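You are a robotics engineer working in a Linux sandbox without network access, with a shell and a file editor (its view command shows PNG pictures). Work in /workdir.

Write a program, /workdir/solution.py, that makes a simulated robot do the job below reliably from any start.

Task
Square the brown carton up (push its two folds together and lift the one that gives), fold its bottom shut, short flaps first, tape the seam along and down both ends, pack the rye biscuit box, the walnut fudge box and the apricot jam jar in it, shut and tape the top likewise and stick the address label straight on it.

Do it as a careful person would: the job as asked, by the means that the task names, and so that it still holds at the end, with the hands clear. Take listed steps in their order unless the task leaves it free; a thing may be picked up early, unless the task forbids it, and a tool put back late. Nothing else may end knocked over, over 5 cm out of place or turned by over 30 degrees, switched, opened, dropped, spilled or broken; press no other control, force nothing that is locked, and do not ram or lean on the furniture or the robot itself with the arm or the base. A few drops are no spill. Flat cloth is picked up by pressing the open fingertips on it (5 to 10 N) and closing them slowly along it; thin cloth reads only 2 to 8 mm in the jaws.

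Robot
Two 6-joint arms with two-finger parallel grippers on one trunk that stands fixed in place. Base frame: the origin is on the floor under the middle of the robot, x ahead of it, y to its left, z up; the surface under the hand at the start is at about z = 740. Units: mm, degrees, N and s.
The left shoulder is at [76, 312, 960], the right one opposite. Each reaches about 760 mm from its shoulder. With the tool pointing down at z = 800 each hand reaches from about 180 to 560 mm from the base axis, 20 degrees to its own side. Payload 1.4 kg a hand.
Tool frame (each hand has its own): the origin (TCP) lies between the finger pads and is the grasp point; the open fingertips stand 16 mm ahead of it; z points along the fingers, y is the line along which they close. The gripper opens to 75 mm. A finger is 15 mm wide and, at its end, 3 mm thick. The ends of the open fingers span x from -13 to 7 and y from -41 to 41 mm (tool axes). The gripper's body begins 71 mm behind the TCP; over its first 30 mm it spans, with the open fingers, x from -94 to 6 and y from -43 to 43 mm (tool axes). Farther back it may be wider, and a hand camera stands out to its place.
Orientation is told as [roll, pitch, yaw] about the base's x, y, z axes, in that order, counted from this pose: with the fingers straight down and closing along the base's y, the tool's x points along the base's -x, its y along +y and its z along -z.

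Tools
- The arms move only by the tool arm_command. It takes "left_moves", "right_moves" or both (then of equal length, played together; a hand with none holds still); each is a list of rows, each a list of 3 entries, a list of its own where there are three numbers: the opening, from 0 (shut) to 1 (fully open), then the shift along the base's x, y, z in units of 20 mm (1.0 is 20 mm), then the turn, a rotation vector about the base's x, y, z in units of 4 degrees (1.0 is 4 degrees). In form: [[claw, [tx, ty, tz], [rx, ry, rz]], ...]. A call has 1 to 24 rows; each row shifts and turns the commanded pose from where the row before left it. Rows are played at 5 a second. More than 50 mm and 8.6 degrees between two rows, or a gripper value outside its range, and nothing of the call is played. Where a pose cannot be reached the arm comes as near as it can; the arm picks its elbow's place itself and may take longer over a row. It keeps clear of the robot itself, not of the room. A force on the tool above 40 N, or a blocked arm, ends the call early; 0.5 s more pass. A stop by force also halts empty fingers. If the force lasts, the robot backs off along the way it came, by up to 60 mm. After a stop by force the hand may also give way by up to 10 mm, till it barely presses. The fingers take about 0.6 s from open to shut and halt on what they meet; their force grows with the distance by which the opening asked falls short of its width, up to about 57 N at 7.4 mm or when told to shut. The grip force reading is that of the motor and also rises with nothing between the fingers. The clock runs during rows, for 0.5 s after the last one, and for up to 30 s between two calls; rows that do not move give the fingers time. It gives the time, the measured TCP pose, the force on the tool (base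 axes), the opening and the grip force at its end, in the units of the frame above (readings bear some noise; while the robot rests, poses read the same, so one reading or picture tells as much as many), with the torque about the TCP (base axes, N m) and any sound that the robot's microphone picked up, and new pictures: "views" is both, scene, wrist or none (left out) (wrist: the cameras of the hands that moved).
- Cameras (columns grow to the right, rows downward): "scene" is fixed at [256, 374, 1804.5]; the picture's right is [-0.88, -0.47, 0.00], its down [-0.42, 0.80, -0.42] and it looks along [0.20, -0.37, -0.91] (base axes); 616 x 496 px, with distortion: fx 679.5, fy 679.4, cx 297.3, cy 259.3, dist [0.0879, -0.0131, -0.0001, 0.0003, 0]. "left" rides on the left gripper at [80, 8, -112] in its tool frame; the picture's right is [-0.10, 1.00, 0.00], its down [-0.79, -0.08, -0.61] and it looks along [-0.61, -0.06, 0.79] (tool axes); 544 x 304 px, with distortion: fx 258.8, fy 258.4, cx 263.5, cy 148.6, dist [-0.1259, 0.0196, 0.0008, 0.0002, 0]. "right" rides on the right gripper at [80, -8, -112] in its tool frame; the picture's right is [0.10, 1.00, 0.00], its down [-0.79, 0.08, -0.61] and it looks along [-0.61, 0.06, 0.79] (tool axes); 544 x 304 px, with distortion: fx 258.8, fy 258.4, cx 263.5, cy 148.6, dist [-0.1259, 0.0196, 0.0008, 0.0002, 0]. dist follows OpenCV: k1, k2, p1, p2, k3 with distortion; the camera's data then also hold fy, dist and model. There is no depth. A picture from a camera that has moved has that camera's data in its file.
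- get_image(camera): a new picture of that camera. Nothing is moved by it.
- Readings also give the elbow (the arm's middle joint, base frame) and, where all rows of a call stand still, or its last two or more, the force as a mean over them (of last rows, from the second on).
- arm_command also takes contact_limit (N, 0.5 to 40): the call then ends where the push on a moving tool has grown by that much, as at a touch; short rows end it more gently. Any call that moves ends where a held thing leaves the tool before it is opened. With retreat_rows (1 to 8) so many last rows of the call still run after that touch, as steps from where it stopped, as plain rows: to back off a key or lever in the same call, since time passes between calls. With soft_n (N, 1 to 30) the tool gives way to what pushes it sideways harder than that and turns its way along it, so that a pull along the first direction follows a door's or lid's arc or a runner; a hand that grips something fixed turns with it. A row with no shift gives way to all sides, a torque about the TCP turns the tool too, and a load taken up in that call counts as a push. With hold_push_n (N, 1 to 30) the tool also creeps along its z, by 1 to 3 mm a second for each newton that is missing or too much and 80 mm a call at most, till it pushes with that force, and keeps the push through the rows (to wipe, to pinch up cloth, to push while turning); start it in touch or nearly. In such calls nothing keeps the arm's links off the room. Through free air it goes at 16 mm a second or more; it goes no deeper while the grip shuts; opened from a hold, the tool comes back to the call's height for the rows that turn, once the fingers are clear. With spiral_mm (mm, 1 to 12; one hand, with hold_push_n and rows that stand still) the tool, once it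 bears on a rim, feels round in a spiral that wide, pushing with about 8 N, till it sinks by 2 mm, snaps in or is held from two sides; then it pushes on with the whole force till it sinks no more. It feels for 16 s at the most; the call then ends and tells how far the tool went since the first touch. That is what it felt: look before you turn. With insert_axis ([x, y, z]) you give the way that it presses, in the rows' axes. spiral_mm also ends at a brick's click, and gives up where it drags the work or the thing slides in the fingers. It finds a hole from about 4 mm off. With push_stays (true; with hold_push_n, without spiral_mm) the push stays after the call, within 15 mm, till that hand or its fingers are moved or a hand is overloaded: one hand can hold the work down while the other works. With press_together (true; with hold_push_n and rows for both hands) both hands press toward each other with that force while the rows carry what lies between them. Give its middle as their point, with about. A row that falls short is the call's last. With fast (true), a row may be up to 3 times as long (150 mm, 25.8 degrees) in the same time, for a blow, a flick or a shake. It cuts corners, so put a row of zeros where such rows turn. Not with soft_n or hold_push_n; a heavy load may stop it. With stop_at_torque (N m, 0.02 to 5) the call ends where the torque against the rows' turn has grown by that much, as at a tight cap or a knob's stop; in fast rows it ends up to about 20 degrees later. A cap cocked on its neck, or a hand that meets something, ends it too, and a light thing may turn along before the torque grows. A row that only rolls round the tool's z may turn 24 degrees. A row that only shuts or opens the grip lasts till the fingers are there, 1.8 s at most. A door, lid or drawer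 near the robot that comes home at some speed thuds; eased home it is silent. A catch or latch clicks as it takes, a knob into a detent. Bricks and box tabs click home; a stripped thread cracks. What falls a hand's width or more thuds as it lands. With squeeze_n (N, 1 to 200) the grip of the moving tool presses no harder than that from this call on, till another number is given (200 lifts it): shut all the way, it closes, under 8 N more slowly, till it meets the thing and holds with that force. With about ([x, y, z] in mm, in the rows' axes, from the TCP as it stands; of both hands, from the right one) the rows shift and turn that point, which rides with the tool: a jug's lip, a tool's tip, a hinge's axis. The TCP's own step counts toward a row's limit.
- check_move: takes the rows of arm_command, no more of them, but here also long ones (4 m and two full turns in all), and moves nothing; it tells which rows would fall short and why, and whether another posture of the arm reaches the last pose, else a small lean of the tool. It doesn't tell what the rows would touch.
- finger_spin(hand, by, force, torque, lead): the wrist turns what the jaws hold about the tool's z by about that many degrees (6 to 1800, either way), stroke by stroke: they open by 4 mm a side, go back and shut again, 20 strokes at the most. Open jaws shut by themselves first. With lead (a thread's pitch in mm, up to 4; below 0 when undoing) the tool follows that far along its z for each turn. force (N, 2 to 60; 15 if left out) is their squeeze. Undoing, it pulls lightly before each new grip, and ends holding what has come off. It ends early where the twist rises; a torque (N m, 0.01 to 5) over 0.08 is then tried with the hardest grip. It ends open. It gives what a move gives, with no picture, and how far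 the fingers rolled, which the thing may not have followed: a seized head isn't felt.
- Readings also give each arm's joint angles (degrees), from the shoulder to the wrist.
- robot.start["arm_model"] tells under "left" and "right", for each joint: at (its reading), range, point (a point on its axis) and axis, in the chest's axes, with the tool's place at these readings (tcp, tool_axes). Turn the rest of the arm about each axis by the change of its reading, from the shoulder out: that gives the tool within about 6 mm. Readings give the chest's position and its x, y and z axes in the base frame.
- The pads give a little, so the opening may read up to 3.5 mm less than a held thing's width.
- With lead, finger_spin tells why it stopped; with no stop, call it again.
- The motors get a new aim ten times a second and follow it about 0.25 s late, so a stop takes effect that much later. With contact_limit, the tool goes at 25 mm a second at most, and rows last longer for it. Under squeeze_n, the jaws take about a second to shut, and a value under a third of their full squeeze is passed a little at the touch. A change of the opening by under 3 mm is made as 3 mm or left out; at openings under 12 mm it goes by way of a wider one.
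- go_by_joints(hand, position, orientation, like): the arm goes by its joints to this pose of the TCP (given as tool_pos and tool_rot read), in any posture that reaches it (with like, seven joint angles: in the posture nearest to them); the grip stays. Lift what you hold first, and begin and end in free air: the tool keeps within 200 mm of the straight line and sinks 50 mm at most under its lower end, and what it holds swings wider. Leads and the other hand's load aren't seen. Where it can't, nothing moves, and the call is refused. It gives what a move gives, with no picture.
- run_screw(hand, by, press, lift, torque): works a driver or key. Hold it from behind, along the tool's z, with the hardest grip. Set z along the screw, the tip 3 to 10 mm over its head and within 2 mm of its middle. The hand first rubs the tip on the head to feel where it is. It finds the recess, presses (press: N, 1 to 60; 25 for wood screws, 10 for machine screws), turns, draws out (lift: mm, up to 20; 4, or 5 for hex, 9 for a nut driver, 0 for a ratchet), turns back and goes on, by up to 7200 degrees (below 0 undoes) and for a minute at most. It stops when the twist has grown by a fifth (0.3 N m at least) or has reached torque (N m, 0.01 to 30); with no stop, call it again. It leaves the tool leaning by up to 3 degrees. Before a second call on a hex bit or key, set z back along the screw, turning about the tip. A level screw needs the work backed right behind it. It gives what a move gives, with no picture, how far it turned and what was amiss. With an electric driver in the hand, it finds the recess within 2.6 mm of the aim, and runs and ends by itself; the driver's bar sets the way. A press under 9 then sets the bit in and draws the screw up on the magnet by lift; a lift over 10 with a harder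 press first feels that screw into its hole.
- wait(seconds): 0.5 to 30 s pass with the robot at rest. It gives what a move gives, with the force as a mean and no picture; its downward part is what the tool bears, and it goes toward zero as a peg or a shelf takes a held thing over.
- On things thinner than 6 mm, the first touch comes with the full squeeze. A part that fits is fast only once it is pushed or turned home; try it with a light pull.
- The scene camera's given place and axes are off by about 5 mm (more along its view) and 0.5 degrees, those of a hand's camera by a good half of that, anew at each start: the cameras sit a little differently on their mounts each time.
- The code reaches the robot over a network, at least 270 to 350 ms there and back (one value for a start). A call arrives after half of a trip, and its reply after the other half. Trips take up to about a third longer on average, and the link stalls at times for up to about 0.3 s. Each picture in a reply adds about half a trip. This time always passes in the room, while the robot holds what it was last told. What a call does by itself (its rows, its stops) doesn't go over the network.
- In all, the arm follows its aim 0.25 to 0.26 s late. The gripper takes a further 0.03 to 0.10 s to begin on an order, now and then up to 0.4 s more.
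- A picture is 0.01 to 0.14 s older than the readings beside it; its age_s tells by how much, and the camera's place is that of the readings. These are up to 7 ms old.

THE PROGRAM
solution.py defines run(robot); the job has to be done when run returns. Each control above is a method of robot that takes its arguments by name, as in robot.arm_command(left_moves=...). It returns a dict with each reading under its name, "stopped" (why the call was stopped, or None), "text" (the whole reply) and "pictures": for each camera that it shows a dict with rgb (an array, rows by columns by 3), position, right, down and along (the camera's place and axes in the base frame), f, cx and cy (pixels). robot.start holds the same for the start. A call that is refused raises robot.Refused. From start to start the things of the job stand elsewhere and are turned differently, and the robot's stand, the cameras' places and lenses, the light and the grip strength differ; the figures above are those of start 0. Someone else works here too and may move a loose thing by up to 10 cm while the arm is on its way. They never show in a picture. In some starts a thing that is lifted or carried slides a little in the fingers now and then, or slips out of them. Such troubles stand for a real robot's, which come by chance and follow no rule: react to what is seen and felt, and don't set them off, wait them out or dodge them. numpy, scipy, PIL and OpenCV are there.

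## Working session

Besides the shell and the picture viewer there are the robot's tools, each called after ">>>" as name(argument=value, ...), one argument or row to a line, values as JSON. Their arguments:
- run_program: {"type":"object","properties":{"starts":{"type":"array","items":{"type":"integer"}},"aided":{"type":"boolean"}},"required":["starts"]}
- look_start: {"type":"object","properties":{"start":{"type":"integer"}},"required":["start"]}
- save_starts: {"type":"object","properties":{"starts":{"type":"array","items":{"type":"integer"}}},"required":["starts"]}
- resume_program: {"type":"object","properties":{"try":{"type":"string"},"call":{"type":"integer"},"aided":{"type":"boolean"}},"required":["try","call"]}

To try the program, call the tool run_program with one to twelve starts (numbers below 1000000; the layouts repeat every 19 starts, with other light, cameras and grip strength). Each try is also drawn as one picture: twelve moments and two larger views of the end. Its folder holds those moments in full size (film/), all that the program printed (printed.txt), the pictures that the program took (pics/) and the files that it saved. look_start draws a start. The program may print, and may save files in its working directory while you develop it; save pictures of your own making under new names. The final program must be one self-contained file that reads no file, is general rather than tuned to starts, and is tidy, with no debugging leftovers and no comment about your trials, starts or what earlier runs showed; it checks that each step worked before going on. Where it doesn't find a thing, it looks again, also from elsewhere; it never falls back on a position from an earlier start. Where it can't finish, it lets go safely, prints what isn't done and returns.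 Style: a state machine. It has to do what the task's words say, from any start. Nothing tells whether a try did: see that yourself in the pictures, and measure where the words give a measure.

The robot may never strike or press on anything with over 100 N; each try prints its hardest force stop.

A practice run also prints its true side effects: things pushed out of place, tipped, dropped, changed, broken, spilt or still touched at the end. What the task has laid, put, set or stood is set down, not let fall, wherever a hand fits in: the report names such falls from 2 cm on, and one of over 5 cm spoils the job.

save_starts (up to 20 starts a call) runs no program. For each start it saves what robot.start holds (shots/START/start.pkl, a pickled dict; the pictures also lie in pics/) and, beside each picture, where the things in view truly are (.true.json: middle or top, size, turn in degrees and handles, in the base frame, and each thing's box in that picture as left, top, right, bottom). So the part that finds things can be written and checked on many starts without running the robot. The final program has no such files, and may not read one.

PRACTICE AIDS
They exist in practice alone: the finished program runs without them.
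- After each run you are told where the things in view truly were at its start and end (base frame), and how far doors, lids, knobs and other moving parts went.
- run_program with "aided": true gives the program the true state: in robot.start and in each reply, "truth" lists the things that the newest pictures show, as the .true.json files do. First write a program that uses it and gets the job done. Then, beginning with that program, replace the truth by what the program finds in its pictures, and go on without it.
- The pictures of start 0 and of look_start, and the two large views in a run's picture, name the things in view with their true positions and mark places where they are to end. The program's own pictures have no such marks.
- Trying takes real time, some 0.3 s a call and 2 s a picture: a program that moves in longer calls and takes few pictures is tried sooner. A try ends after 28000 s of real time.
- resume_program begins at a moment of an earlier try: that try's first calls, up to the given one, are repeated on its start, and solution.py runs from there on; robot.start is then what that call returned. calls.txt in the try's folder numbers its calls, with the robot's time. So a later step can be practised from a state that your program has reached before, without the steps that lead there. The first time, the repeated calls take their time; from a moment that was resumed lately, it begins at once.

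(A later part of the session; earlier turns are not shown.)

```bash
cd /workdir; sed -n 520,860p src/d_job.py
```

```text
        lifted = flap_pinch(hinge + heading(azimuth) * 10 + Z * 25, azimuth, dip)
        arms.move(right=[lifted, rim.tipped(55, last, 12)], step=15, swing=4, learn=.7)
        world.forget('lying carton')
        arms.move(right=[rim.tipped(tilt, last, lift) for tilt, lift in (
            (55, 4), (65, 3), (75, 2), (85, -1), (90, -7))], step=8, learn=0)
        arms.jaws('right', .6)
        arms.shift('right', -arms.goal('right').R[:, 2] * 55, step=15)
        world.put('bottom', (*self.place, angle - 90, 0, 0, (90 - last) * .4 - 4, 0), 1)
        return 'place_carton'

    def view_carton(self, spread):
        """Looks at the upright carton from the scene camera and with both hands."""
        rim = self.rim()
        target = rim.at(0, 0, -10)
        views = [self.view_from('right', rim.at(-40, -260, 170), target),
                 self.view_from('left', rim.at(230, 170, 170), target)]
        views = self.shots('scene') + views
        if not self.look(self.end, spread, views):
            raise Trouble('the carton is not to be seen')
        return views

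    def place_carton(self):
        """Draws the carton by its left flap to the place that was chosen."""
        arms, world = self.arms, self.world
        self.view_carton((14, 14, 5, 4, 3, 3, 8, 3))
        self.tick(TASKS[0])
        self.tries['seen', self.end] += 1
        state = world[self.end]
        off = state[:3] - self.place
        if min(state[4:6]) > 70 and min(state[6:]) > 30:
            return 'refold'
        if not -3.5 < state[3] < 5 and self.end == 'bottom' and self.tries['trued'] < 3:
            return 'true_up'
        if norm(off[:2]) < 10 and abs(off[2]) < 2.5 or self.tries['drawn', self.end] >= 3:
            return 'turn_gun' if self.gun_home is None else 'spread'
        self.draw_carton()
        arms.jaws('left', .5)
        arms.move(left=self.rim().pinch_top(0, .5, 65), step=15)
        return 'place_carton'

    def draw_carton(self):
        arms, state = self.arms, self.world[self.end]
        self.tries['drawn', self.end] += 1
        rim, goal = self.rim(), Rim(self.end, *self.place, state[3])
        self.travel('left', rim.pinch_top(state[6], .6, 65))
        self.check_there(self.end, *HANDS)
        arms.move(left=rim.pinch_top(state[6], .6), step=10, learn=.7)
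        arms.move(left=rim.pinch_top(state[6]), rest=3)
        arms.move(left=goal.pinch_top(0), step=8, swing=2.5, learn=1)
        arms.move(left=goal.pinch_top(0))
        self.world.put(self.end, (*self.place, *state[3:6], min(state[6], 3), state[7]), 1)

    def true_up(self):
        """Takes both long flaps and shifts them against each other, so that the corners are square."""
        arms = self.arms
        self.tries['trued'] += 1
        self.draw_carton()
        self.tries['drawn', self.end] -= 1
        rim, state = self.rim(), self.world[self.end]
        goal = Rim(self.end, *self.place, 2)
        self.travel('right', rim.pinch_right(state[7], .7, 55))
        arms.move(right=rim.pinch_right(state[7] - 4, .7), step=10, learn=.7)
        arms.move(right=[rim.pinch_right(-14, .3), rim.pinch_right(-22)], step=4, rest=3)
        for _ in range(2):
            arms.move(left=goal.pinch_top(0), right=goal.pinch_right(-22), step=3, rest=2, learn=.8)
        arms.move(left=goal.pinch_top(0, .5), right=goal.pinch_right(-10, .6), rest=2)
        arms.move(left=goal.pinch_top(0, .5, 65), right=goal.pinch_right(-10, .6, 65), step=15)
        self.world.put(self.end, (*self.place, 0, *state[4:7], -6), 1)
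        return 'place_carton'

    # ------------------------------------------------------------ folding

    def set_flaps(self, *angles):
        self.world.put(self.end, (*self.world[self.end][:4], *angles), 1)

    def spread(self):
        """Bends the long flaps outward, so that the short ones pass between them."""
        arms, rim = self.arms, self.rim()
        near, far, left, right = self.world[self.end][4:]
        out = -12 - FLAP * sin(max(left, right, 0))
        for hand, pose in rim.spreading(out, 125).items():
            self.travel(hand, pose)
        self.check_there(self.end, *HANDS)
        arms.together([rim.spreading(out, 78)], step=12, learn=.7)
        arms.together([rim.spreading(*step) for step in ((0, 75), (20, 72, 3.5), (40, 64, 4), (-5, 75), (-5, 125))], step=8)
        self.set_flaps(near, far, -8, -8)
        return 'pick_goods' if self.end == 'top' else 'fold_short'

    def fold_short(self):
        """Creases the near flap, folds the far one, lays the near one down and leaves the right hand on both."""
        arms = self.arms
        self.view_carton((8, 8, 6, 6, 3, 3, 5, 5))
        rim = self.rim()
        left, right = self.world[self.end][6:]
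        for hand, pose in rim.folding_near(0, 24).items():
            self.travel(hand, pose)
        self.check_there(self.end, *HANDS)
        arms.together([rim.folding_near(0, 2)], step=6, learn=.7)
        for angles in ((6, 14), (24, 34), (46, 58), (76, 94)):
            arms.together([rim.folding_near(angle) for angle in angles], step=8, learn=.5)
        arms.untrim()
        arms.move(left=[rim.on_near(angle, effort=ramp(angle, 50, 95)) for angle in (75, 55, 40)]
                  + [rim.behind_near(16, 30), rim.behind_near(12)], step=12, learn=.7)
        arms.move(right=rim.on_far(0, 60, 0, 27), step=12, learn=.7)
        arms.together([rim.folding_far(0, 8), rim.folding_far(0, 2)], step=4, learn=.6)
        for angles in ((6, 14), (24, 34), (46, 58), (76, 92)):
            arms.together([rim.folding_far(angle) for angle in angles], step=8, learn=.3)
        arms.untrim()
        arms.move(left=[rim.behind_near(12), rim.behind_near(12, 35), rim.on_creased(45, 6)],
                  right=rim.folding_far(92)['right'], step=12, learn=.7)
        arms.move(left=[rim.on_creased(angle) for angle in (55, 70, 85, 94)], step=8)
        arms.move(right=[rim.on_far(90, 63, -32, 0, grip) for grip in (.6, .7, .8, .9, 1)], step=6, learn=.6)
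        arms.move(right=[rim.fork(-4, 12, 6), rim.fork(-8, 0, 10)], step=6)
        arms.move(left=rim.on_creased(80, 30), step=8)
        self.set_flaps(95, 95, left, right)
        return 'fold_long'

    def look_at_carton(self, spread):
        if not self.look(self.end, spread, self.shots('scene', 'left')):
            raise Trouble('the carton is not to be seen')
        return self.rim()

    def fold_long(self):
        """Bends the left flap over the short ones, and then folds the right one."""
        arms, rim = self.arms, self.rim()
        arms.move(left=[Pose(rim.at(150, 40, 70), None, .6), rim.pinch_left(-8, .6, 60)], step=20, learn=.6)
        rim = self.look_at_carton((10, 10, 5, 5, 6, 6, 3, 3))
        near, far, left, _ = self.world[self.end][4:]
        if min(near, far) < 80:
            raise Trouble('a short flap is not down')
        arms.move(left=[rim.pinch_left(left, .6, back, 0) for back in (40, 0)], step=10, learn=.6)
        arms.move(left=[Pose(None, None, grip) for grip in (.3, 0, 0, 0)])
        if not 1 < arms.gap('left') < 8:
            raise Trouble('the left flap is not in the fingers')
        for angles in ((0, 10, 20), (30, 40, 48)):
            arms.move(left=[rim.pinch_left(angle) for angle in angles], step=8, swing=4, learn=.6)
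        arms.move(left=rim.pinch_left(28), step=8, swing=4)
        arms.jaws('left', .3)
        arms.move(left=[rim.pinch_left(28, .3, 45), Pose(rim.at(130, 105, 75), rim.on_left(0).R, 0), rim.on_left(14, 12)],
                  step=15, learn=.7)
        arms.move(left=[rim.on_left(angle, 1, force) for angle, force in ((24, 1), (40, 4), (56, 6), (73, 6), (90, 8))], step=7)
        arms.move(left=rim.on_left(90, 2, 24), step=6)
        arms.move(right=[rim.fork(40), Pose(rim.at(0, -70, 115), rim.from_right(55)),
                         Pose(rim.at(25, -150, 110), rim.on_right(60).R, 0), rim.on_right(-12, 25)], step=20, learn=.6)
        arms.move(right=rim.on_right(-8), step=6, learn=.6)
        for angles in ((0, 12), (25, 40), (55, 70), (88,)):
            arms.move(right=[rim.on_right(angle) for angle in angles], step=8, learn=.4)
        arms.untrim()
        arms.move(right=rim.on_right(90, force=13), step=6)
        arms.move(left=[rim.on_left(*step) for step in ((90, 2, 5), (65, 2, 2), (40, 8), (35, 35))]
                  + [Pose(rim.at(135, 50, 95), rim.holding(0).R, .8)], step=12, learn=.6)
        self.set_flaps(90, 90, 45, 90)
        return 'hold_flaps'

    def refold(self):
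        """Lays the right flap down again after the long flaps have sprung up."""
        arms, rim, (left, right) = self.arms, self.rim(), self.world[self.end][6:]
        self.travel('left', Pose(rim.at(135, 50, 95), rim.holding(0).R, .8))
        self.travel('right', rim.on_right(right - 8, 25))
        arms.move(right=[rim.on_right(angle) for angle in np.linspace(right - 8, 88, 4)], step=8)
        arms.untrim()
        arms.move(right=rim.on_right(90, force=13), step=6)
        self.set_flaps(90, 90, left, 90)
        return 'hold_flaps'

    def hold_flaps(self):
        """Sets the left hand's open fingers on both long flaps, which frees the right hand."""
        arms, rim = self.arms, self.look_at_carton((6, 6, 3, 3, 3, 3, 8, 2))
        arms.move(left=[rim.holding(z, 0, o) for z, o in ((80, 28), (52, 20))], step=12, learn=.7)
        arms.move(left=[rim.holding(*step) for step in ((42, 1, 11), (30, 4, 4), (16, 7, 0), (2, 18, 0))], step=6)
        arms.move(right=[rim.on_right(90, 5, 0), rim.on_right(85, 70, 0)], step=12)
        if arms.pose('left').p[2] > rim.holding(10).p[2]:
            raise Trouble('the long flaps do not go down')
        self.set_flaps(90, 90, 89, 89)
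        return 'fetch_gun'

    # ------------------------------------------------------------ taping

    def look_at_gun(self):
        middle = vec(*self.world['gun'][:2], TABLE + 30)
        for eye in ((-30, 20, 290), (-110, -60, 260), (40, 90, 280)):
            if self.look('gun', (12, 12, 8), [self.view_from('right', middle + eye, middle), self.world.shoot('scene')]):
                return self.world['gun']
        raise Trouble('the tape gun is not to be seen')

    def gun_room(self, places):
        """The room that the gun and the hand that turns it have at these places, and the hand's best pitch."""
        blocks = self.world.blocks('gun')
        middles = np.array([roller + GUN_BALLS[:, :3] @ axes.T for roller, axes in map(lying_gun, places)])
        clear = (distances(middles, blocks + [PLATFORM]) - GUN_BALLS[:, 3]).min(1)
        spare, pitch = max((room([{'right': gun_pinch(place, pitch, lift, .7)} for place in places[::3] for lift in (0, 70)],
                                 blocks, enough=12) - abs(pitch) / 10, pitch) for pitch in (0, 15, 30, -15))
        return min(spare, clear[1:].min() + 4), pitch

    def choose_rest(self, home):
        """Where the gun is to lie between its uses, turned so that the hand can take it as taping needs."""
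        blocks = self.world.blocks('gun')

        def merit(place):
            held = [{'right': gun_grip(*lying_gun(place, lift), .7)} for lift in (0, 120)]
            spare = min(room(held, blocks, enough=12), place[0] - self.table_edge() - 30)
            if spare > -5:
                spare = min(spare, self.gun_room(gun_turning(home, place))[0])
            return spare - norm((place - home) / (25, 25, 25))

        best = max((home * (1, 1, 0) + step for step in product((-60, -20, 30), (-70, -20, 20), (45, 65, 85))), key=merit)
        return max([best] + [best + sign * step for step in np.diag((20., 20, 10)) for sign in (1, -1)], key=merit)

    def grip_gun(self, pose_at):
        """Comes down on the handle and takes it with the hardest grip."""
        arms = self.arms
        self.travel('right', pose_at(75))
        arms.move(right=pose_at(40), step=15, learn=.8)
        self.check_there('gun', 'right')
        if arms.move(right=pose_at(0), step=5, contact_limit=14):
            raise Trouble('the fingers came down on the tape gun')
        arms.move(right=pose_at(0), learn=.8)
        arms.move(right=[pose_at(0)._replace(grip=grip) for grip in (.5, .3, 0, 0, 0)], squeeze_n=200)
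        if not 15 < arms.gap('right') < 30:
            raise Trouble('the handle of the tape gun is not in the fingers')

    def lay_gun(self, place):
        """Turns the gun on the table into that place."""
        arms, start = self.arms, self.world['gun']
        way = gun_turning(start, place)
        pitch = self.gun_room(way)[1]
        self.grip_gun(lambda lift: gun_pinch(start, pitch, lift, .7))
        if self.gun_home is None:
            self.gun_home = start
        arms.move(right=[gun_pinch(at, pitch, 18) for at in way], step=10, swing=5, learn=.5)
        arms.move(right=gun_pinch(place, pitch, 2), step=5)
        arms.jaws('right', .7)
        self.world.put('gun', place, 1)
        arms.move(right=gun_pinch(place, pitch, 80, .7), step=15)

    def turn_gun(self):
        place = self.look_at_gun()
        self.gun_rest = self.choose_rest(place)
        self.lay_gun(self.gun_rest)
        return 'spread'

    def return_gun(self):
        off = self.look_at_gun() - self.gun_home
        if norm(off[:2]) < 18 and abs(off[2]) < 12:
            self.tick('put the tape gun back')
            return 'take_label'
        self.tries['returned'] += 1
        if self.tries['returned'] > MOST_FAILURES:
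            return 'take_label'
        self.lay_gun(self.gun_home)
        return 'return_gun'

    def fetch_gun(self):
        arms, place = self.arms, self.look_at_gun()
        if norm(place - self.gun_rest) > 25:
            self.lay_gun(self.gun_rest)
            place = self.look_at_gun()
        self.grip_gun(lambda lift: gun_grip(*lying_gun(place, lift), .7))
        self.world.forget('gun')
        arms.load['right'] = gun_balls()
        arms.move(right=gun_grip(*lying_gun(place, 170)), step=15)
        return 'tape'

    def look_at_roller(self):
        """By how much the roller is off the place that the hand's reading gives, in the gun's axes."""
        view = self.world.shoot('left')
        self.world.loosen(self.end, (3, 3, 1.5, 1, 1, 1, 1, 1))
        self.world.observe(view, [self.end])
        roller, axes = held_gun(self.arms.pose('right'))
        slips = np.array(list(product(range(-14, 31), [0], range(-32, 33))))

        def tape_at(lengths, widths):
            points = slips[:, None] + np.array(list(product(lengths, [-8], widths)))
            return view.share('roll', roller + points @ axes.T)

        lengths, widths = range(-24, 5, 4), range(-22, 23, 4)
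        match = tape_at(lengths, widths) - tape_at(lengths, (-31, -27, 27, 31)) - tape_at((9, 12, 15), widths) / 2
        slip = slips[match.argmax()] if match.max() > .3 else None
        if (slip is None or abs(slip[2]) > 24) and self.tries['failed', 'tape', self.end] < 2:
            raise Trouble('the tape gun has slipped in the fingers')
        return vec(8, 0, 0) if slip is None else slip

    def tape(self):
        """Runs the tape up the far wall, along the seam and down the near wall, and cuts it there."""
        arms, rim, slip = self.arms, self.rim(), np.zeros(3)

        def along(steps, shares=(0, .7, 0), **options):
            arms.move(right=[rim.taping(*step, slip=slip) for step in steps], **options)
            roller, axes = held_gun(arms.pose('right'))
            miss = (rim.at(steps[-1][0], 0, steps[-1][1]) - roller - axes @ slip) @ rim.axes
            arms.trim['right'] = at_most(arms.trim['right'] + rim.way(*miss * shares), 22)

        def unroll(*stretches, **options):
            """Tells whether the tape came off the roll over each of the stretches, in one piece."""
            whole = True
            for steps in stretches:
                arms.heard = ''
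                along(steps, **options)
                whole &= 'rip' in arms.heard and 'snap' not in arms.heard
            return whole

        self.travel('right', rim.taping(-140, 50, 12))
        along([(-137, 28, 12)], (.8, .8, .8), step=10)
        slip, rim = self.look_at_roller(), self.rim()
        along([(-135, -15, 12)], (.7, .7, .7), step=12)
        along([(-128, -58, 12)], (.6, .8, .6), step=8)
        along(TAPE_START[:1], step=4, rest=2)
        along(TAPE_START[1:2], step=4)
        whole = unroll(TAPE_START[2:6], shares=(0, 1, 0), step=5) & unroll(TAPE_START[6:8], step=6)
        if not unroll(TAPE_START[8:], step=8):
            raise Trouble('the tape did not unroll')
        arms.untrim('left')
        arms.move(left=[rim.holding(30), Pose(rim.holding(80).p + rim.way(35, 30, 0)), rim.holding_aside(45)], step=15, learn=.8)
        arms.move(left=[rim.holding_aside(8), rim.holding_aside(3, 16)], step=6)
        whole &= unroll(TAPE_END[:1], TAPE_END[1:2], TAPE_END[2:4], TAPE_END[4:8], TAPE_END[8:], step=7, swing=5)
        arms.heard = ''
        along(TAPE_CUT, step=6, swing=4)
        along([(145, -50, 36)], step=15)
        arms.shift('left', rim.way(0, 70, 60), step=15)
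        self.park('left')
        along([(155, 60, 25)], step=15)
        self.taped = whole and 'snap' in arms.heard
        return 'put_gun_down'

    def set_gun_down(self):
        arms, place = self.arms, self.gun_rest
        if arms.load['right']:
            self.travel('right', gun_grip(*lying_gun(place, 130)))
            arms.move(right=gun_grip(*lying_gun(place, 60)), step=15, learn=.8)
            arms.move(right=gun_grip(*lying_gun(place, -4)), step=5, rest=1, contact_limit=13)
            arms.untrim('right')
            arms.move(right=arms.pose('right')._replace(grip=0))
            arms.jaws('right', .7)
            arms.load['right'] = ()
            arms.move(right=gun_grip(*lying_gun(place, 100), .7), step=15)
        self.world.put('gun', place, 1)

    def put_gun_down(self):
        self.set_gun_down()
        return 'check_seam'
```

```bash
cd /workdir; sed -n 860,1193p src/d_job.py
```

```text
    def regrip_gun(self):
        """Lays the gun down to take it afresh, while the left hand goes on holding the flaps."""
        arms, rim = self.arms, self.rim()
        self.set_gun_down()
        if norm(arms.pose('left').p - rim.holding(2).p) < 25:
            return 'fetch_gun'
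        arms.shift('left', Z * 70, step=15)
        return 'check_seam'

    def check_seam(self):
        """Looks whether the flaps stay shut; if the strip did not come off whole, another one is laid."""
        self.view_carton((8, 8, 3, 3, 1, 1, 8, 8))
        rim, taped, self.taped = self.rim(), self.taped, False
        if min(self.world[self.end][6:]) < 64:
            raise Trouble('the flaps sprang open again')
        self.tries['taped', self.end] += 1
        if not taped and self.tries['taped', self.end] < 3:
            self.set_flaps(90, 90, 90, 90)
            self.travel('left', rim.holding(50))
            self.arms.move(left=[rim.holding(10), rim.holding(2, 18)], step=6)
            return 'fetch_gun'
        self.set_flaps(90, 90, 90, 90)
        self.tick(f'fold and tape the {self.end}')
        return 'turn_over' if self.end == 'bottom' else 'return_gun'

    # ------------------------------------------------------------ turning over and packing

    def swing_over(self, start, end, height):
        """Lifts the carton between two fingertips off its middle, so that it swings a quarter turn, and sets it down.

        start and end are each a rim, the fingertips' place along its seam and their height.
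        """
        arms, (rim, s, z), (goal, end_s, end_z) = self.arms, start, end
        arms.together([rim.between(s, z, 22)], step=15, learn=.9)
        arms.together([rim.between(s, z), rim.between(s, z, 0, 18)], step=5, rest=1)
        arms.together([rim.between(s, height, 0, 18, .45)], step=6, rest=2)
        arms.together([goal.between(end_s + 30, height, 0, 18, .45)], step=10)
        arms.together([goal.between(end_s, end_z, 0, 18)], step=6)
        arms.together([goal.between(end_s, end_z), goal.between(end_s, end_z, 25)], step=8)

    def turn_over(self):
        arms, world, rim = self.arms, self.world, self.rim()
        self.place = self.choose_place('top')
        blocks = world.blocks('bottom')

        def merit(shift):
            goal = Rim('top', *(self.place + shift))
            clear = distances(scatter(MODELS['top'](*(self.place + shift), 0, 0, 0, 0, 0)), blocks).min()
            return min(room([goal.between(8, 843, 25), goal.between(-29, 886, 25)], blocks, enough=15), clear - 20) - norm(shift) / 8

        shift = max(product((0, -20, -40), (0, 20, 40, 60, -20), (0,)), key=merit)
        goal = Rim('top', *(self.place + shift))
        for hand, pose in rim.between(45, 940, 40).items():
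            self.travel(hand, pose)
        self.check_there(self.end, *HANDS)
        self.swing_over((rim, 45, 860), (goal, -29, 886), 945)
        self.swing_over((goal, 8, 843), (goal, 0, 838), 900)
        arms.together([goal.between(0, 960, 40)], step=20)
        world.forget('bottom')
        self.end = 'top'
        world.put('top', (*(self.place + shift), rim.skew, 0, 0, 0, 0), 1)
        return 'place_carton'

    def goods_stance(self, name, places, leans=(0,)):
        """The most room that the left hand can have on one of the goods at these places, and how it stands for it."""
        blocks = self.world.blocks(name)

        def merit(swing, lean):
            azimuth = wrap(places[0][2] + swing)
            steps = [{'left': goods_grip(name, place, swing, lean, lift)} for place in places for lift in (0, 80)]
            return room(steps, blocks, enough=15) - abs(azimuth + 10) / 45 - lean / 15 - (lean * sin(azimuth)) ** 2 / 50

        swings = np.arange(-90, 91, 15) - places[0][2] if name == JAR else (0, 180)
        return max((merit(*stance), *stance) for stance in product(swings, leans))

    def grip_goods(self, name, *stance):
        """Comes down on one of the goods and takes it; gives its place."""
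        arms, world, place = self.arms, self.world, self.world[name]
        self.travel('left', goods_grip(name, place, *stance, 80))
        if not self.look(name, (4, 4, 3), self.shots('left', 'scene')):
            self.look_at_goods(name)
            self.travel('left', goods_grip(name, place, *stance, 80))
        off = vec(*(world[name] - place)[:2], 0 if name == JAR else wrap(world[name][2] - place[2], 180))
        if norm(off) > 15:
            raise Trouble(f'the {name} is not where it was')
        place = place + off
        arms.move(left=goods_grip(name, place, *stance, 45), step=15, learn=.8)
        if arms.move(left=goods_grip(name, place, *stance), step=5, contact_limit=10):
            raise Trouble(f'the fingers came down on the {name}')
        arms.jaws('left', 0, squeeze_n=30)
        self.check_held(name)
        return place

    def check_held(self, name):
        if not -10 < self.arms.gap('left') - GOODS[name][1] < 12:
            raise Trouble(f'the {name} is not in the fingers')

    def shift_goods(self, name, spare):
        """Takes one of the goods just over the table to a free place nearby, where spare(place) is ample."""
        arms, start = self.arms, self.look_at_goods(name)
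        blocks = self.world.blocks(name) + [PLATFORM]

        def merit(shift):
            clear = [distances(scatter(MODELS[name](*at)), blocks).min() for at in np.linspace(start, start + shift, 5)]
            least = min(spare(start + shift), clear[-1] - 12, start[0] + shift[0] - self.table_edge() - 20, 15)
            if least > -5:
                least = min(least, self.goods_stance(name, [start + shift])[0] + 6)
            return least - norm(shift) / 30 - 5 * max(min(clear[0] - 2, 10) - min(clear), 0)

        shift = max(product(range(-30, 91, 30), range(0, 181, 30), (0,) if name == JAR else (-25, 0, 25)), key=merit)
        _, *stance = self.goods_stance(name, [start, start + shift], (0, 6, 12, 20, 30))
        start = self.grip_goods(name, *stance)
        arms.move(left=[goods_grip(name, at, *stance, 10, 0) for at in (start, start + shift)], step=12, learn=.6)
        self.world.put(name, start + shift, 1)
        arms.move(left=goods_grip(name, start + shift, *stance, 0, 0), step=5)
        self.check_held(name)
        arms.jaws('left', 1)
        arms.shift('left', Z * 80, step=15)

    def lies_inside(self, name):
        """Whether the colour of one of the goods shows where it belongs in the carton."""
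        rim = self.rim()
        self.travel('left', rim.inside(60, 0, 990, 70)._replace(grip=1))
        view = self.world.shoot('left')
        self.world.aim(view)
        s, o = WAYS_IN[name][-1][:2]
        spots = [rim.at(s + along, o + across, -68) for along in range(-20, 31, 4) for across in range(-32, 33, 4)]
        return view.share(COLOURS[name], np.array([spots]))[0] > (.3 if name == JAR else .05)

    def next_goods(self):
        return next((name for name in GOODS if f'pack the {name}' in self.todo), None)

    def pick_goods(self):
        """Lifts the next of the goods, unless it has slipped into the carton."""
        arms, name = self.arms, self.next_goods()
        if name is None:
            return 'fold_short'
        self.park('right')
        if self.tries['lifted', name] and self.lies_inside(name):
            return self.packed(name)
        spare, *stance = self.goods_stance(name, [self.look_at_goods(name)])
        if spare < 0 and self.tries['shifted', name] < 2:
            self.tries['shifted', name] += 1
            self.shift_goods(name, lambda place: 15)
            return 'pick_goods'
        place = self.grip_goods(name, *stance)
        self.picked_at = hand = goods_grip(name, place, *stance, 0, 0)
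        arms.load['left'] = [(*((vec(*place[:2], TABLE + 20) + heading(place[2]) * along - hand.p) @ hand.R), 34)
                             for along in ((0,) if name == JAR else (-35, 0, 35))]
        arms.move(left=goods_grip(name, place, *stance, 90, 0), step=15)
        self.tries['lifted', name] += 1
        return 'pack'

    def pack(self):
        """Sets what the left hand holds down in the carton."""
        arms, name = self.arms, self.next_goods()
        if not arms.load['left']:
            return 'pick_goods'
        way = [self.rim().inside(*step) for step in WAYS_IN[name]]
        self.travel('left', way[0], name, step=25)
        self.check_there('top')
        arms.move(left=way[:-2], step=12, learn=.7)
        if arms.move(left=way[-2:], step=5, contact_limit=16) and arms.pose('left').p[2] > way[-1].p[2] + 50:
            raise Trouble(f'the {name} does not go in')
        self.check_held(name)
        arms.jaws('left', (arms.gap('left') + 10) / OPENING)
        arms.load['left'] = ()
        arms.move(left=[pose for pose in way[::-1] if pose.p[2] > arms.pose('left').p[2] - 15], step=15)
        return self.packed(name)

    def packed(self, name):
        self.world.forget(name)
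        self.tick(f'pack the {name}')
        return 'pick_goods'

    # ------------------------------------------------------------ labelling

    def shows_paper(self, views, sheet):
        spots = sheet.mid + (np.array(list(product((-.7, 0, .7), repeat=3))) * sheet.half) @ sheet.axes.T
        for view in views:
            self.world.aim(view)
        return max(view.share('white', spots[None])[0] for view in views) > .25

    def take_label(self):
        """Pinches the label's free end and peels it off the feeder."""
        arms, world = self.arms, self.world
        self.park('left')
        middle = vec(*world['feeder'][:2], TABLE + 75)
        view = self.view_from('right', middle + (-130, -40, 190), middle)
        if not self.look('feeder', (8, 8, 4), [view, world.shoot('scene')]):
            raise Trouble('the label feeder is not to be seen')
        if not self.shows_paper([view], MODELS['feeder'](*world['feeder'])[1]):
            raise Trouble('there is no label on the feeder')
        blocks = world.blocks('feeder')
        dip = max(range(25, 56, 5), key=lambda dip: room(
            [{'right': pose} for pose in peeling(*world['feeder'], dip)], blocks, enough=10) - dip / 8)
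        self.travel('right', peeling(*world['feeder'], dip)[0])
        self.look('feeder', (3, 3, 1), self.shots('right'))
        way = peeling(*world['feeder'], dip)
        arms.move(right=way[1], step=8, learn=.9)
        arms.move(right=way[2], step=6, learn=.7)
        arms.move(right=way[3:6], step=4, rest=3, squeeze_n=200)
        arms.move(right=way[6:], step=8)
        arms.load['right'] = [(-3 + 35 * side, 0, 100 - 15 * side, 14) for side in (-1, 0, 1)]
        return 'lay_label'

    def lay_label(self):
        """Lines the label up over the right flap, lays it down from its far end on, and lets go of it."""
        arms, world, rim = self.arms, self.world, self.rim()
        azimuth, dip, free = rim.seam - 180, 25, 92
        tips = rim.at(-52, LABEL_ASIDE, 16) - heading(azimuth, dip + 9) * free
        self.travel('right', label_pinch(tips + Z * 15, azimuth, dip))
        self.view_from('left', rim.at(-20, 110, 220), rim.at(0, LABEL_ASIDE, 20))
        for _ in range(2):
            arms.move(right=label_pinch(tips, azimuth, dip), step=8, learn=.9)
            hand = arms.pose('right')
            held = hand.p + hand.R @ vec(-3, 0, 16)
            world.put('label', (*(held + heading(azimuth, dip + 9) * free), azimuth, dip + 9), 1)
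            world.loosen('top', (3, 3, 1.5, 1, 1, 1, 1, 1))
            views = self.shots('scene', 'left')
            for view in views:
                world.observe(view, ['top'])
            if not (self.look('label', (6, 6, 6, 4, 5), views) or self.shows_paper(views[1:], MODELS['label'](*world['label'])[0])):
                world.forget('label')
                arms.load['right'] = ()
                raise Trouble('the label is not in the fingers')
            rim, (*end, pointing, _) = self.rim(), world['label']
            swing = wrap(rim.seam - 180 - pointing)
            span = rot(Z, swing) @ (held - end)
            azimuth, tips = azimuth + swing, rim.at(-52, LABEL_ASIDE, 16) + span
        world.forget('label')
        arms.load['right'] = ()
        self.tries['label laid'] += 1
        free, slope = np.hypot(span @ rim.a, span[2]), atan2(span[2], span @ rim.a)
        arms.move(right=label_pinch(tips, azimuth, dip), learn=.7)
        arms.move(right=[label_pinch(rim.at(free * cos(t) - 52, LABEL_ASIDE + span @ rim.d, 2 + free * sin(t)), azimuth, dip)
                         for t in np.linspace(slope, 7, 6)], step=4)
        self.travel('left', rim.on_label(-42, 40))
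        arms.move(left=rim.on_label(-42, 12), step=10, learn=.9)
        arms.move(left=rim.dabbing(-42) + rim.dabbing(-24) + rim.dabbing(-6)[:-1], step=12)
        tips = rim.at(free - 53, LABEL_ASIDE + span @ rim.d, 2 + free * sin(7))
        arms.move(right=label_pinch(tips, azimuth, dip, 14), rest=2)
        arms.move(right=[label_pinch(tips + rim.way(*by), azimuth, dip, 14) for by in ((30, 0, 0), (90, -60, 50))], step=6)
        arms.move(left=rim.on_label(-6, 12))
        return 'press_label'

    def press_label(self):
        arms, world, rim = self.arms, self.world, self.rim()
        for aside in (0, -22, 22):
            arms.move(left=[pose for s in (-42, -24, -6, 12, 29, 45) for pose in rim.dabbing(s, aside)], step=15)
        arms.move(left=rim.on_label(40, 80), step=15)
        self.park('left')
        views = self.view_carton((4, 4, 2, 1, 1, 1, 1, 1))
        rim = self.rim()
        world.put('label', (*rim.at(-52, LABEL_ASIDE, 2.5), rim.seam - 180, 0), 1)
        seen = self.look('label', (8, 6, .5, 4, 2), views)
        *_, pointing, dip = world['label']
        world.forget('label')
        if not seen or abs(dip) > 4:
            raise Trouble('the label does not lie flat')
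        if abs(wrap(pointing - rim.seam, 180)) < 6:
            self.tick('stick the label on')
        return 'stop'

    def find_label(self):
        return 'lay_label' if self.arms.load['right'] else 'press_label' if self.tries['label laid'] else 'take_label'

    # ------------------------------------------------------------ when a step has failed

    def draw_back(self, hand):
        """Takes the hand off what it works on; what it carries stays in it."""
        arms = self.arms
        arms.untrim(hand)
        p, R, grip, _ = arms.pose(hand)
        if arms.gap(hand) < 8 and self.failed != 'lay_label':
            arms.load[hand] = ()
        if norm(p - self.parks[hand].p) > 30 and p[2] < 1020:
            back = 0 if arms.load[hand] else -R[:, 2] * 45
            up = Z * np.clip(1020 - p[2], 0, 180 if arms.load[hand] else 70)
            with suppress(Blocked):
                arms.move(**{hand: Pose(p, R, 0 if arms.load[hand] else min(grip + .2, 1))}, rest=2)
            for to in (p + back, p + back + up):
                with suppress(Blocked):
                    arms.move(**{hand: Pose(to, R)}, step=12)

    def recover(self):
        for hand in ('right',) if self.failed in ('fetch_gun', 'tape', 'regrip_gun') else HANDS:
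            self.draw_back(hand)
        if self.failed == 'recover' or self.tries['failed', self.failed, self.end] > MOST_FAILURES:
            return 'stop'
        return RETRY.get(self.failed, self.failed)

    def find_carton(self):
        """Finds out whether the carton is flat, lies open or stands, and where."""
        world = self.world
        known = {name: world[name] for name in CARTONS if name in world.slots}
        last = next((world[name] for name in CARTONS if name in world.things), known.get('lying carton', known['flat carton']))
        self.park(*HANDS)
        world.forget(*CARTONS)
        upright = (14, 14, 5, 4, 3, 3, 8, 3)
        if TASKS[0] in self.todo:
            guesses = [('flat carton', last[:3], (12, 12, 5))]
            guesses += [('lying carton', (*last[:3], angle, 0), (12, 12, 5, 10, 8)) for angle in (30, 60, 88)]
            if self.failed in ('stand_up', 'place_carton'):
                guesses.append(('bottom', (*self.place, 0, 0, 0, 0, 0), upright))
        elif TASKS[1] not in self.todo and not self.tries['seen', 'top']:
            guesses = [('bottom', known['bottom'], (14, 14, 5, 2, 1, 1, 1, 1)), ('top', (*self.place, 0, 0, 0, 0, 0), upright)]
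        else:
            guesses = [(self.end, (*last[:3], *angles), (14, 14, 6, 6, 12, 12, 10, 10)) for angles in (
                (0, 0, 0, -5, -5), (-20, 0, 0, -5, -5), (0, 45, 45, -5, -5), (0, 88, 88, 50, 50), (0, 90, 90, 88, 88))]
        middle, views = vec(430, 30, 800), self.shots('scene')
        world.fixed, fixed = world.fixed + [block(middle, (400, 500, 260))], world.fixed
        try:
            views += [self.view_from(hand, middle + vec(-90, 190 * SIDE[hand], 300), middle) for hand in HANDS]
            self.park(*HANDS)
        finally:
            world.fixed = fixed
        return self.tell_carton(guesses, views)

    def stop(self):
        """Sets down what the hands hold, and takes them clear."""
        arms, spot = self.arms, self.picked_at
        if arms.load['left']:
            self.travel('left', spot._replace(p=spot.p + Z * 70), self.next_goods())
            arms.move(left=spot, step=5, contact_limit=12)
            arms.jaws('left', 1)
            arms.load['left'] = ()
        if arms.load['right'] and arms.gap('right') > 8:
            self.set_gun_down()
        for hand in HANDS:
            self.draw_back(hand)
        self.park(*HANDS)
        return 'done'
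```

```bash
cd /workdir; cat src/c_poses.py
```

```text
# ---------------------------------------------------------------- how the hands meet the things

LABEL_ASIDE = -38  # from the seam to the middle of the label


def touching(hand, point, R, force, grip=0, tip=None):
    """The pose that puts a point of the fingertips on that point and pushes there."""
    pose = Pose(point - R @ (tip_corner(R, force, grip) if tip is None else tip), R, grip)
    return pushing(hand, pose, (force, point))


def gun_grip(roller, axes, grip=0):
    """The right hand on the handle of the gun, with the hand's camera over the roll."""
    return Pose(roller + axes @ HANDLE, axes @ np.diag([1., -1, -1]) @ rot(Y, 8), grip)


def held_gun(hand):
    """The roller and the axes of the gun in a hand with that pose."""
    axes = hand.R @ gun_grip(np.zeros(3), np.eye(3)).R.T
    return hand.p - axes @ HANDLE, axes


GUN_BALLS = np.array([(x, 33.5, 0, 17) for x in range(-283, -155, 20)] + [(0, 0, z, 14) for z in (-16, 0, 16)]
                     + [(-103.5 + 36 * cos(t), 58.5 + 36 * sin(t), z, 21) for t in range(0, 360, 45) for z in (-10, 10)]
                     + [(-30, 21, z, 16) for z in (-14, 14)])


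def gun_balls():
    """Balls that cover the gun, in the axes of the hand that holds it."""
    grip = gun_grip(np.zeros(3), np.eye(3))
    return [(*((part[:3] - grip.p) @ grip.R), part[3]) for part in GUN_BALLS]


def lying_gun(place, lift=0):
    """The roller and the axes of the gun while it lies at that place."""
    axes = rot(Z, place[2])
    return vec(*place[:2], TABLE + 29 + lift) + axes @ ROLLER, axes


def gun_pinch(place, pitch, lift=0, grip=0):
    """The right hand on the handle the other way round, as it can reach it where the gun first lies."""
    roller, axes = lying_gun(place, lift)
    return Pose(roller + axes @ vec(-225, 33.5, -1), axes @ rot(Y, -pitch) @ DOWN, grip)


def gun_turning(start, end):
    """The places through which the gun goes as it turns about its roll."""
    def roll(yaw):
        return rot(Z, yaw) @ vec(38, 8, 0)

    return [place - roll(place[2]) for place in np.linspace(start + roll(start[2]), end + roll(end[2]), 7)]


def goods_grip(name, place, swing, lean=0, lift=0, grip=1):
    """The left hand on one of the goods, swung by so much from its length; leaning off the robot, it takes the middle."""
    past, height, dip = (-5, 32, 54) if name == JAR else (GOODS[name][0] / 2 - 15, 28, 80)
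    azimuth = place[2] + swing
    return Pose(vec(*place[:2], TABLE + height + lift) + heading(azimuth) * past * (not lean),
                rot(Y, lean) @ frame(heading(azimuth, dip), y=heading(azimuth + 90)), grip)


class Sleeve:
    """The carton while it lies: u runs from its left fold to the right one, v away from the robot."""

    def __init__(self, x, y, yaw, along=0, tilts=((0, 30), (0, 30))):
        self.u, self.v = heading(yaw), heading(yaw + 90)
        self.origin = vec(x, y, TABLE) + self.v * along
        self.upright = rot(Z, yaw + 90) @ DOWN
        self.pitch = {hand: rot(self.u, pitch) for hand, (pitch, _) in zip(HANDS, tilts)}
        self.lean = {hand: lean for hand, (_, lean) in zip(HANDS, tilts)}
        self.felt, self.floor = {hand: 0 for hand in HANDS}, 0

    def edge(self, hand, R):
        return vec(np.interp(R[2, 0], (-.1, .1), (7, -13)), -3 * SIDE[hand], 16)

    def finger(self, hand, u, z, force=0):
        """The leading edge of a shut hand's fingertips at that place, pushing toward the other hand."""
        side = SIDE[hand]
        R = self.pitch[hand] @ rot(self.v, -side * self.lean[hand]) @ self.upright
        point = self.origin + self.u * (u + self.felt[hand]) + Z * (z + self.floor * (hand == 'left'))
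        return touching(hand, point, R, side * force * self.u, 0, self.edge(hand, R))

    def beside(self, out, heights):
        return {hand: self.finger(hand, u - SIDE[hand] * out, z) for hand, u, z in zip(HANDS, (-101, 251), heights)}

    def squeezed(self, angle, force, heights):
        """Both folds pushed together, where their layers meet, while the right one rises."""
        return {'left': self.finger('left', -101 + .3 * force, heights[0], force),
                'right': self.finger('right', 101 + 150 * cos(angle) - .3 * force,
                                     heights[1] + 150 * sin(angle) - 5 - angle / 12, force)}

    def on_top(self, hand):
        u = -20 if hand == 'left' else 150
        return self.origin + self.u * u + Z * (10 + u / 100)

    def pressing(self, z, forces=None):
        """Both hands on top of the flat carton."""
        return {hand: touching(hand, self.on_top(hand) + Z * z,
                               self.pitch[hand] @ rot(self.v, -SIDE[hand] * 12) @ self.upright,
                               forces[hand] if forces else -.01 * Z) for hand in HANDS}

    def astride(self, angle, shift, press=0, out=0):
        """The right hand's fingers on both sides of the raised fold."""
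        R = rot(self.v, 24) @ self.pitch['right'] @ self.upright
        u = shift + out + 103 + 150 * cos(angle) - min(12 * cos(angle) / sin(angle), 5)
        tip = vec(np.interp(R[2, 0], (-.1, .1), (7, -13)), -22, 16)
        return Pose(self.origin + self.u * u + Z * (150 * sin(angle) - 11 - press) - R @ tip, R, 44 / OPENING)

    def opened(self, angle, shift):
        return {'left': self.finger('left', shift - 102, np.interp(angle, (40, 90), (7, 18)), 2),
                'right': self.astride(angle, shift, np.interp(angle, (40, 80), (8, 0)))}


def upper_hinge(x, y, yaw, angle):
    """The hinge of the lying carton's upper flap on the robot's side."""
    return vec(x, y, TABLE + 1 + 2 * WIDE * sin(angle)) + heading(yaw) * WIDE * cos(angle) - heading(yaw + 90) * 53


def flap_pinch(hinge, azimuth, angle, grip=0, reach=52):
    """The right hand on a flap that leans toward it, at that angle over the level."""
    along = heading(azimuth, angle)
    return Pose(hinge - along * reach, frame(along, x=heading(azimuth - 90)), grip)


def scooping(hinge, azimuth, dip):
    """The right hand's lower finger gets under a level flap; then the fingers shut and bend it up between them."""
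    R = flap_pinch(hinge, azimuth, dip).R

    def tip_at(finger, out, up, gap):
        tip = R[:, 2] * 16 + finger * heading(azimuth, dip - 90) * gap / 2
        return Pose(hinge - heading(azimuth) * out + Z * up - tip, R, gap / OPENING)

    return ([tip_at(-1, out, up, 64) for out, up in ((92, 35), (92, -14), (66, -24))]
            + [tip_at(1, 29, 11, 52), tip_at(1, 33, 3, 40)]
            + [tip_at(1, 36 * cos(t), 36 * sin(t), 39 * sin(dip - t) + 4) for t in np.linspace(0, dip, 5)])


def label_pinch(point, azimuth, dip, gap=0):
    """The tip of the right hand's lower finger at that point, under a label that runs along the azimuth."""
    R = frame(heading(azimuth, dip), x=heading(azimuth - 90)) @ rot(Y, -20)
    return Pose(point - R @ vec(-3, gap / 2, 16), R, gap / OPENING)


def peeling(x, y, yaw, dip):
    """The lower finger gets under the end that juts out of the feeder and lifts it; the upper one shuts on it."""
    bar, azimuth = vec(x, y, TABLE) + rot(Z, yaw) @ (LABEL - Y * 29.5), yaw + 90
    return [label_pinch(bar - heading(azimuth) * out + Z * up, azimuth, dip, gap) for out, up, gap in (
        (55, 5, 40), (32, -14, 40), (10, -22, 40), (9, -6, 28), (8, 4, 16), (6, 9, 0), (0, 50, 0), (0, 110, 0))]


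def crease(angle, reach):
    """The force that holds a flap at that angle."""
    return np.interp(angle, (0, 12, 100), (0, 340, 420)) / reach


class Rim:
    """The upright carton's upper end: s runs along the seam to the near end, o to the left, z up from the hinges."""

    def __init__(self, end, x, y, seam, skew=0):
        self.end, self.seam, self.skew = end, seam, skew
        self.middle, self.axes = vec(x, y, RIM[end]), seam_axes(seam)
        self.a, self.d = self.axes[:, 0], self.axes[:, 1]

    def at(self, s, o, z):
        return self.middle + self.axes @ vec(s, o, z)

    def way(self, s, o, z):
        return self.axes @ vec(s, o, z)

    def flap(self, name, angle, reach, along, gap):
        """A point on the outer face of a flap, and the direction that folds it."""
        across = self.way(sin(self.skew), cos(self.skew), 0)
        sign = 1 if name in ('near', 'left') else -1
        if name in ('near', 'far'):
            hinge, out = self.at(sign * LONG, 0, -4) + across * along, sign * np.cross(Z, across)
        else:
            hinge, out = self.at(along, 0, 0) + sign * WIDE * across, sign * self.d
        normal = out * cos(angle) + Z * sin(angle)
        return hinge + (Z * cos(angle) - out * sin(angle)) * reach + normal * gap, -normal

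    def from_near(self, dip, roll=0):
        return rot(self.a, roll) @ frame(heading(self.seam + 180, dip), y=self.d)

    def from_right(self, dip, roll=0):
        return rot(self.d, roll) @ frame(heading(self.seam - 90, dip), y=self.a)

    def tipped(self, tilt, last_angle, lift=0):
        """The right hand on the left flap while the carton is tilted on the lower edge of its right side."""
        hinge = self.at(0, 154 * sin(tilt) - 181 * cos(tilt) - WIDE, 181 * sin(tilt) + 154 * cos(tilt) - 182 + lift)
        return flap_pinch(hinge, self.seam - 90, np.interp(tilt, (55, 90), (70, last_angle)))

    def spreading(self, out, z, force=0):
        """Both hands inside, bearing outward on the long flaps."""
        left, right, half = self.from_near(58, 18), self.from_right(52), WIDE * cos(self.skew) + out
        along = WIDE * sin(self.skew)
        return {'left': touching('left', self.at(15 + along, half, z), left, self.d * force, 0, vec(-3, 11, -12)),
                'right': touching('right', self.at(15 - along, -half, z), right, -self.d * force, 0, vec(7, 0, -12))}

    def on_near(self, angle, gap=0, effort=1):
        """The left hand's fingertips near the edge of the near flap; being apart, they keep the carton square."""
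        point, way = self.flap('near', angle, 63, 0, gap)
        R = self.from_near(np.interp(angle, (15, 45, 85), (40, 42, 46) if self.end == 'top' else (22, 32, 44)))
        return touching('left', point, R, way * (crease(angle, 63) * effort + .01), .8, tip_corner(R, way) * (1, 0, 1))

    def on_creased(self, angle, gap=0):
        """The left hand on the near flap once it is creased, low enough to leave room for the right one."""
        point, way = self.flap('near', angle, 45, 8, gap)
        return touching('left', point, self.from_near(36), way * (6.5 * ramp(angle - 2 * gap, 50, 92) + .01))

    def behind_near(self, gap, z=-18, force=0):
        """The left hand's fingertips behind the near wall, just under its hinge."""
        R = self.from_near(40 if self.end == 'top' else 22)
        return touching('left', self.at(LONG + 2 + gap, 0, z), R, -self.a * (force + .01), .8, vec(-13, 0, 16))

    def on_far(self, angle, reach, along, gap=0, grip=1):
        """The far one of the right hand's open fingers on the far flap."""
        point, way = self.flap('far', angle, reach, along, gap)
        R = self.from_right(np.interp(angle, (0, 40, 90), (42, 50, 67)), np.interp(angle, (0, 60), (12, 20)))
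        return touching('right', point, R, way * crease(angle, reach), grip, vec(7, -grip * OPENING / 2, 16))

    def folding_near(self, angle, gap=0):
        """The left hand folds the near flap; the right one backs the carton up, lower down on the far flap."""
        return {'left': self.on_near(angle, gap), 'right': self.on_far(9 * min(angle / 12, cos(angle)), 50, 0, gap)}

    def folding_far(self, angle, gap=0):
        """The right hand folds the far flap; the left one backs the carton up."""
        return {'left': self.behind_near(gap, force=crease(angle, 60) * cos(angle)),
                'right': self.on_far(angle, 60, np.interp(angle, (45, 90), (0, -32)), gap, .5)}

    def fork(self, z, roll=0, force=0):
        """The right hand's open fingers, one on each short flap."""
        R = self.from_right(70, roll)
        return pushing('right', Pose(self.at(-38.5, -36, z) - R @ vec(7, -38.5, 16), R, 1), (-Z * force, self.at(0, -36, z)))

    def pinch_right(self, angle, grip=0, back=0):
        """The right hand's fingers round the upper edge of the right flap."""
        R = flap_pinch(self.middle, self.seam - 90, 66).R
        return Pose(self.flap('right', angle, 62, 40, 0)[0] - R[:, 2] * back, R, grip)

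    def pinch_top(self, angle, grip=0, back=0):
        """The left hand's fingers round the upper edge of the left flap."""
        R = rot(self.a, -angle) @ self.from_near(58)
        return Pose(self.flap('left', angle, 64, 10, 0)[0] - R[:, 2] * back, R, grip)

    def pinch_left(self, angle, grip=0, back=0, lower=3):
        """The left hand's fingers round the near edge of the left flap."""
        bend = rot(self.a, -angle)
        R = bend @ self.from_near(42 if self.end == 'top' else 22)
        hinge = self.at(88 + WIDE * sin(self.skew), WIDE * cos(self.skew), -lower)
        return Pose(hinge + bend @ Z * 54 - R[:, 2] * back, R, grip)

    def on_left(self, angle, gap=0, force=0, reach=58, along=50):
        """The left hand's fingertips on the left flap, leaning out of the right hand's way."""
        point, way = self.flap('left', angle, reach, along, gap)
        return touching('left', point, frame(self.way(-.7, -.8, -1), x=self.a), way * (force + .01))

    def on_right(self, angle, gap=0, force=None):
        """The right hand's fingertips on the right flap; if no force is given, with the one that creases it."""
        point, way = self.flap('right', angle, 60, np.interp(angle, (20, 45, 70, 90), (45, 30, 8, -5)), gap)
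        R = self.from_right(np.interp(angle, (15, 45, 90), (18, 32, 56)), 15)
        force = crease(angle, 60) * np.interp(angle, (50, 90), (1, .7)) if force is None else force
        return touching('right', point, R, way * force, 0, tip_corner(R, way))

    def holding(self, z, force=0, o=0, grip=.8):
        """The left hand's open fingers, one on each long flap."""
        return touching('left', self.at(80, o, z), self.from_near(52), -Z * force, grip, vec(7, 0, 16))

    def holding_aside(self, gap, force=0):
        """The left hand on the left flap beside the tape."""
        return self.on_left(90, gap, force, 22, 20)

    def taping(self, s, z, lean, along=0, up=0, slip=np.zeros(3)):
        """The gun's roller at that place, its handle leaning toward the near end; slip is in the gun's axes."""
        roller, x = self.at(s, 0, z), -self.a * sin(lean) - Z * cos(lean)
        axes = np.column_stack([x, np.cross(x, self.d), -self.d])
        return pushing('right', gun_grip(roller - axes @ slip, axes),
                       (self.way(along, 0, up), roller), (Z * 4.5, roller + axes @ vec(-120, 45, 0)))

    def on_label(self, s, gap=0, force=0, aside=0):
        """The left hand's fingertips on the label."""
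        R = frame(self.way(-.25, -.8, -1), y=self.a)
        return touching('left', self.at(s, LABEL_ASIDE + aside, 2 + gap), R, -Z * (force + .01))

    def dabbing(self, s, aside=0):
        return [self.on_label(s, gap, force, aside) for gap, force in ((12, 0), (0, 2), (0, 8), (0, 8), (12, 0))]

    def between(self, s, z, gap=0, force=0, weight=0):
        """A fingertip of each hand on the long walls, so that the carton can swing between them."""
        axes = {'left': frame(self.way(-.58, -.66, -.48), y=self.way(0, 1, -.6)),
                'right': frame(self.way(.3, .8, -.5), y=self.a)}
        return {hand: touching(hand, self.at(s, SIDE[hand] * (WIDE + 2 + gap), z - self.middle[2]), R,
                               -SIDE[hand] * self.d * force + Z * weight, 0, tip_corner(R, -SIDE[hand] * self.d))
                for hand, R in axes.items()}

    def inside(self, s, o, z, dip, tilt=0):
        """The left hand over or in the carton, leaning so that its fingers point to the left."""
        return Pose(self.at(s, o, z - self.middle[2]), self.from_near(dip, -tilt))
```

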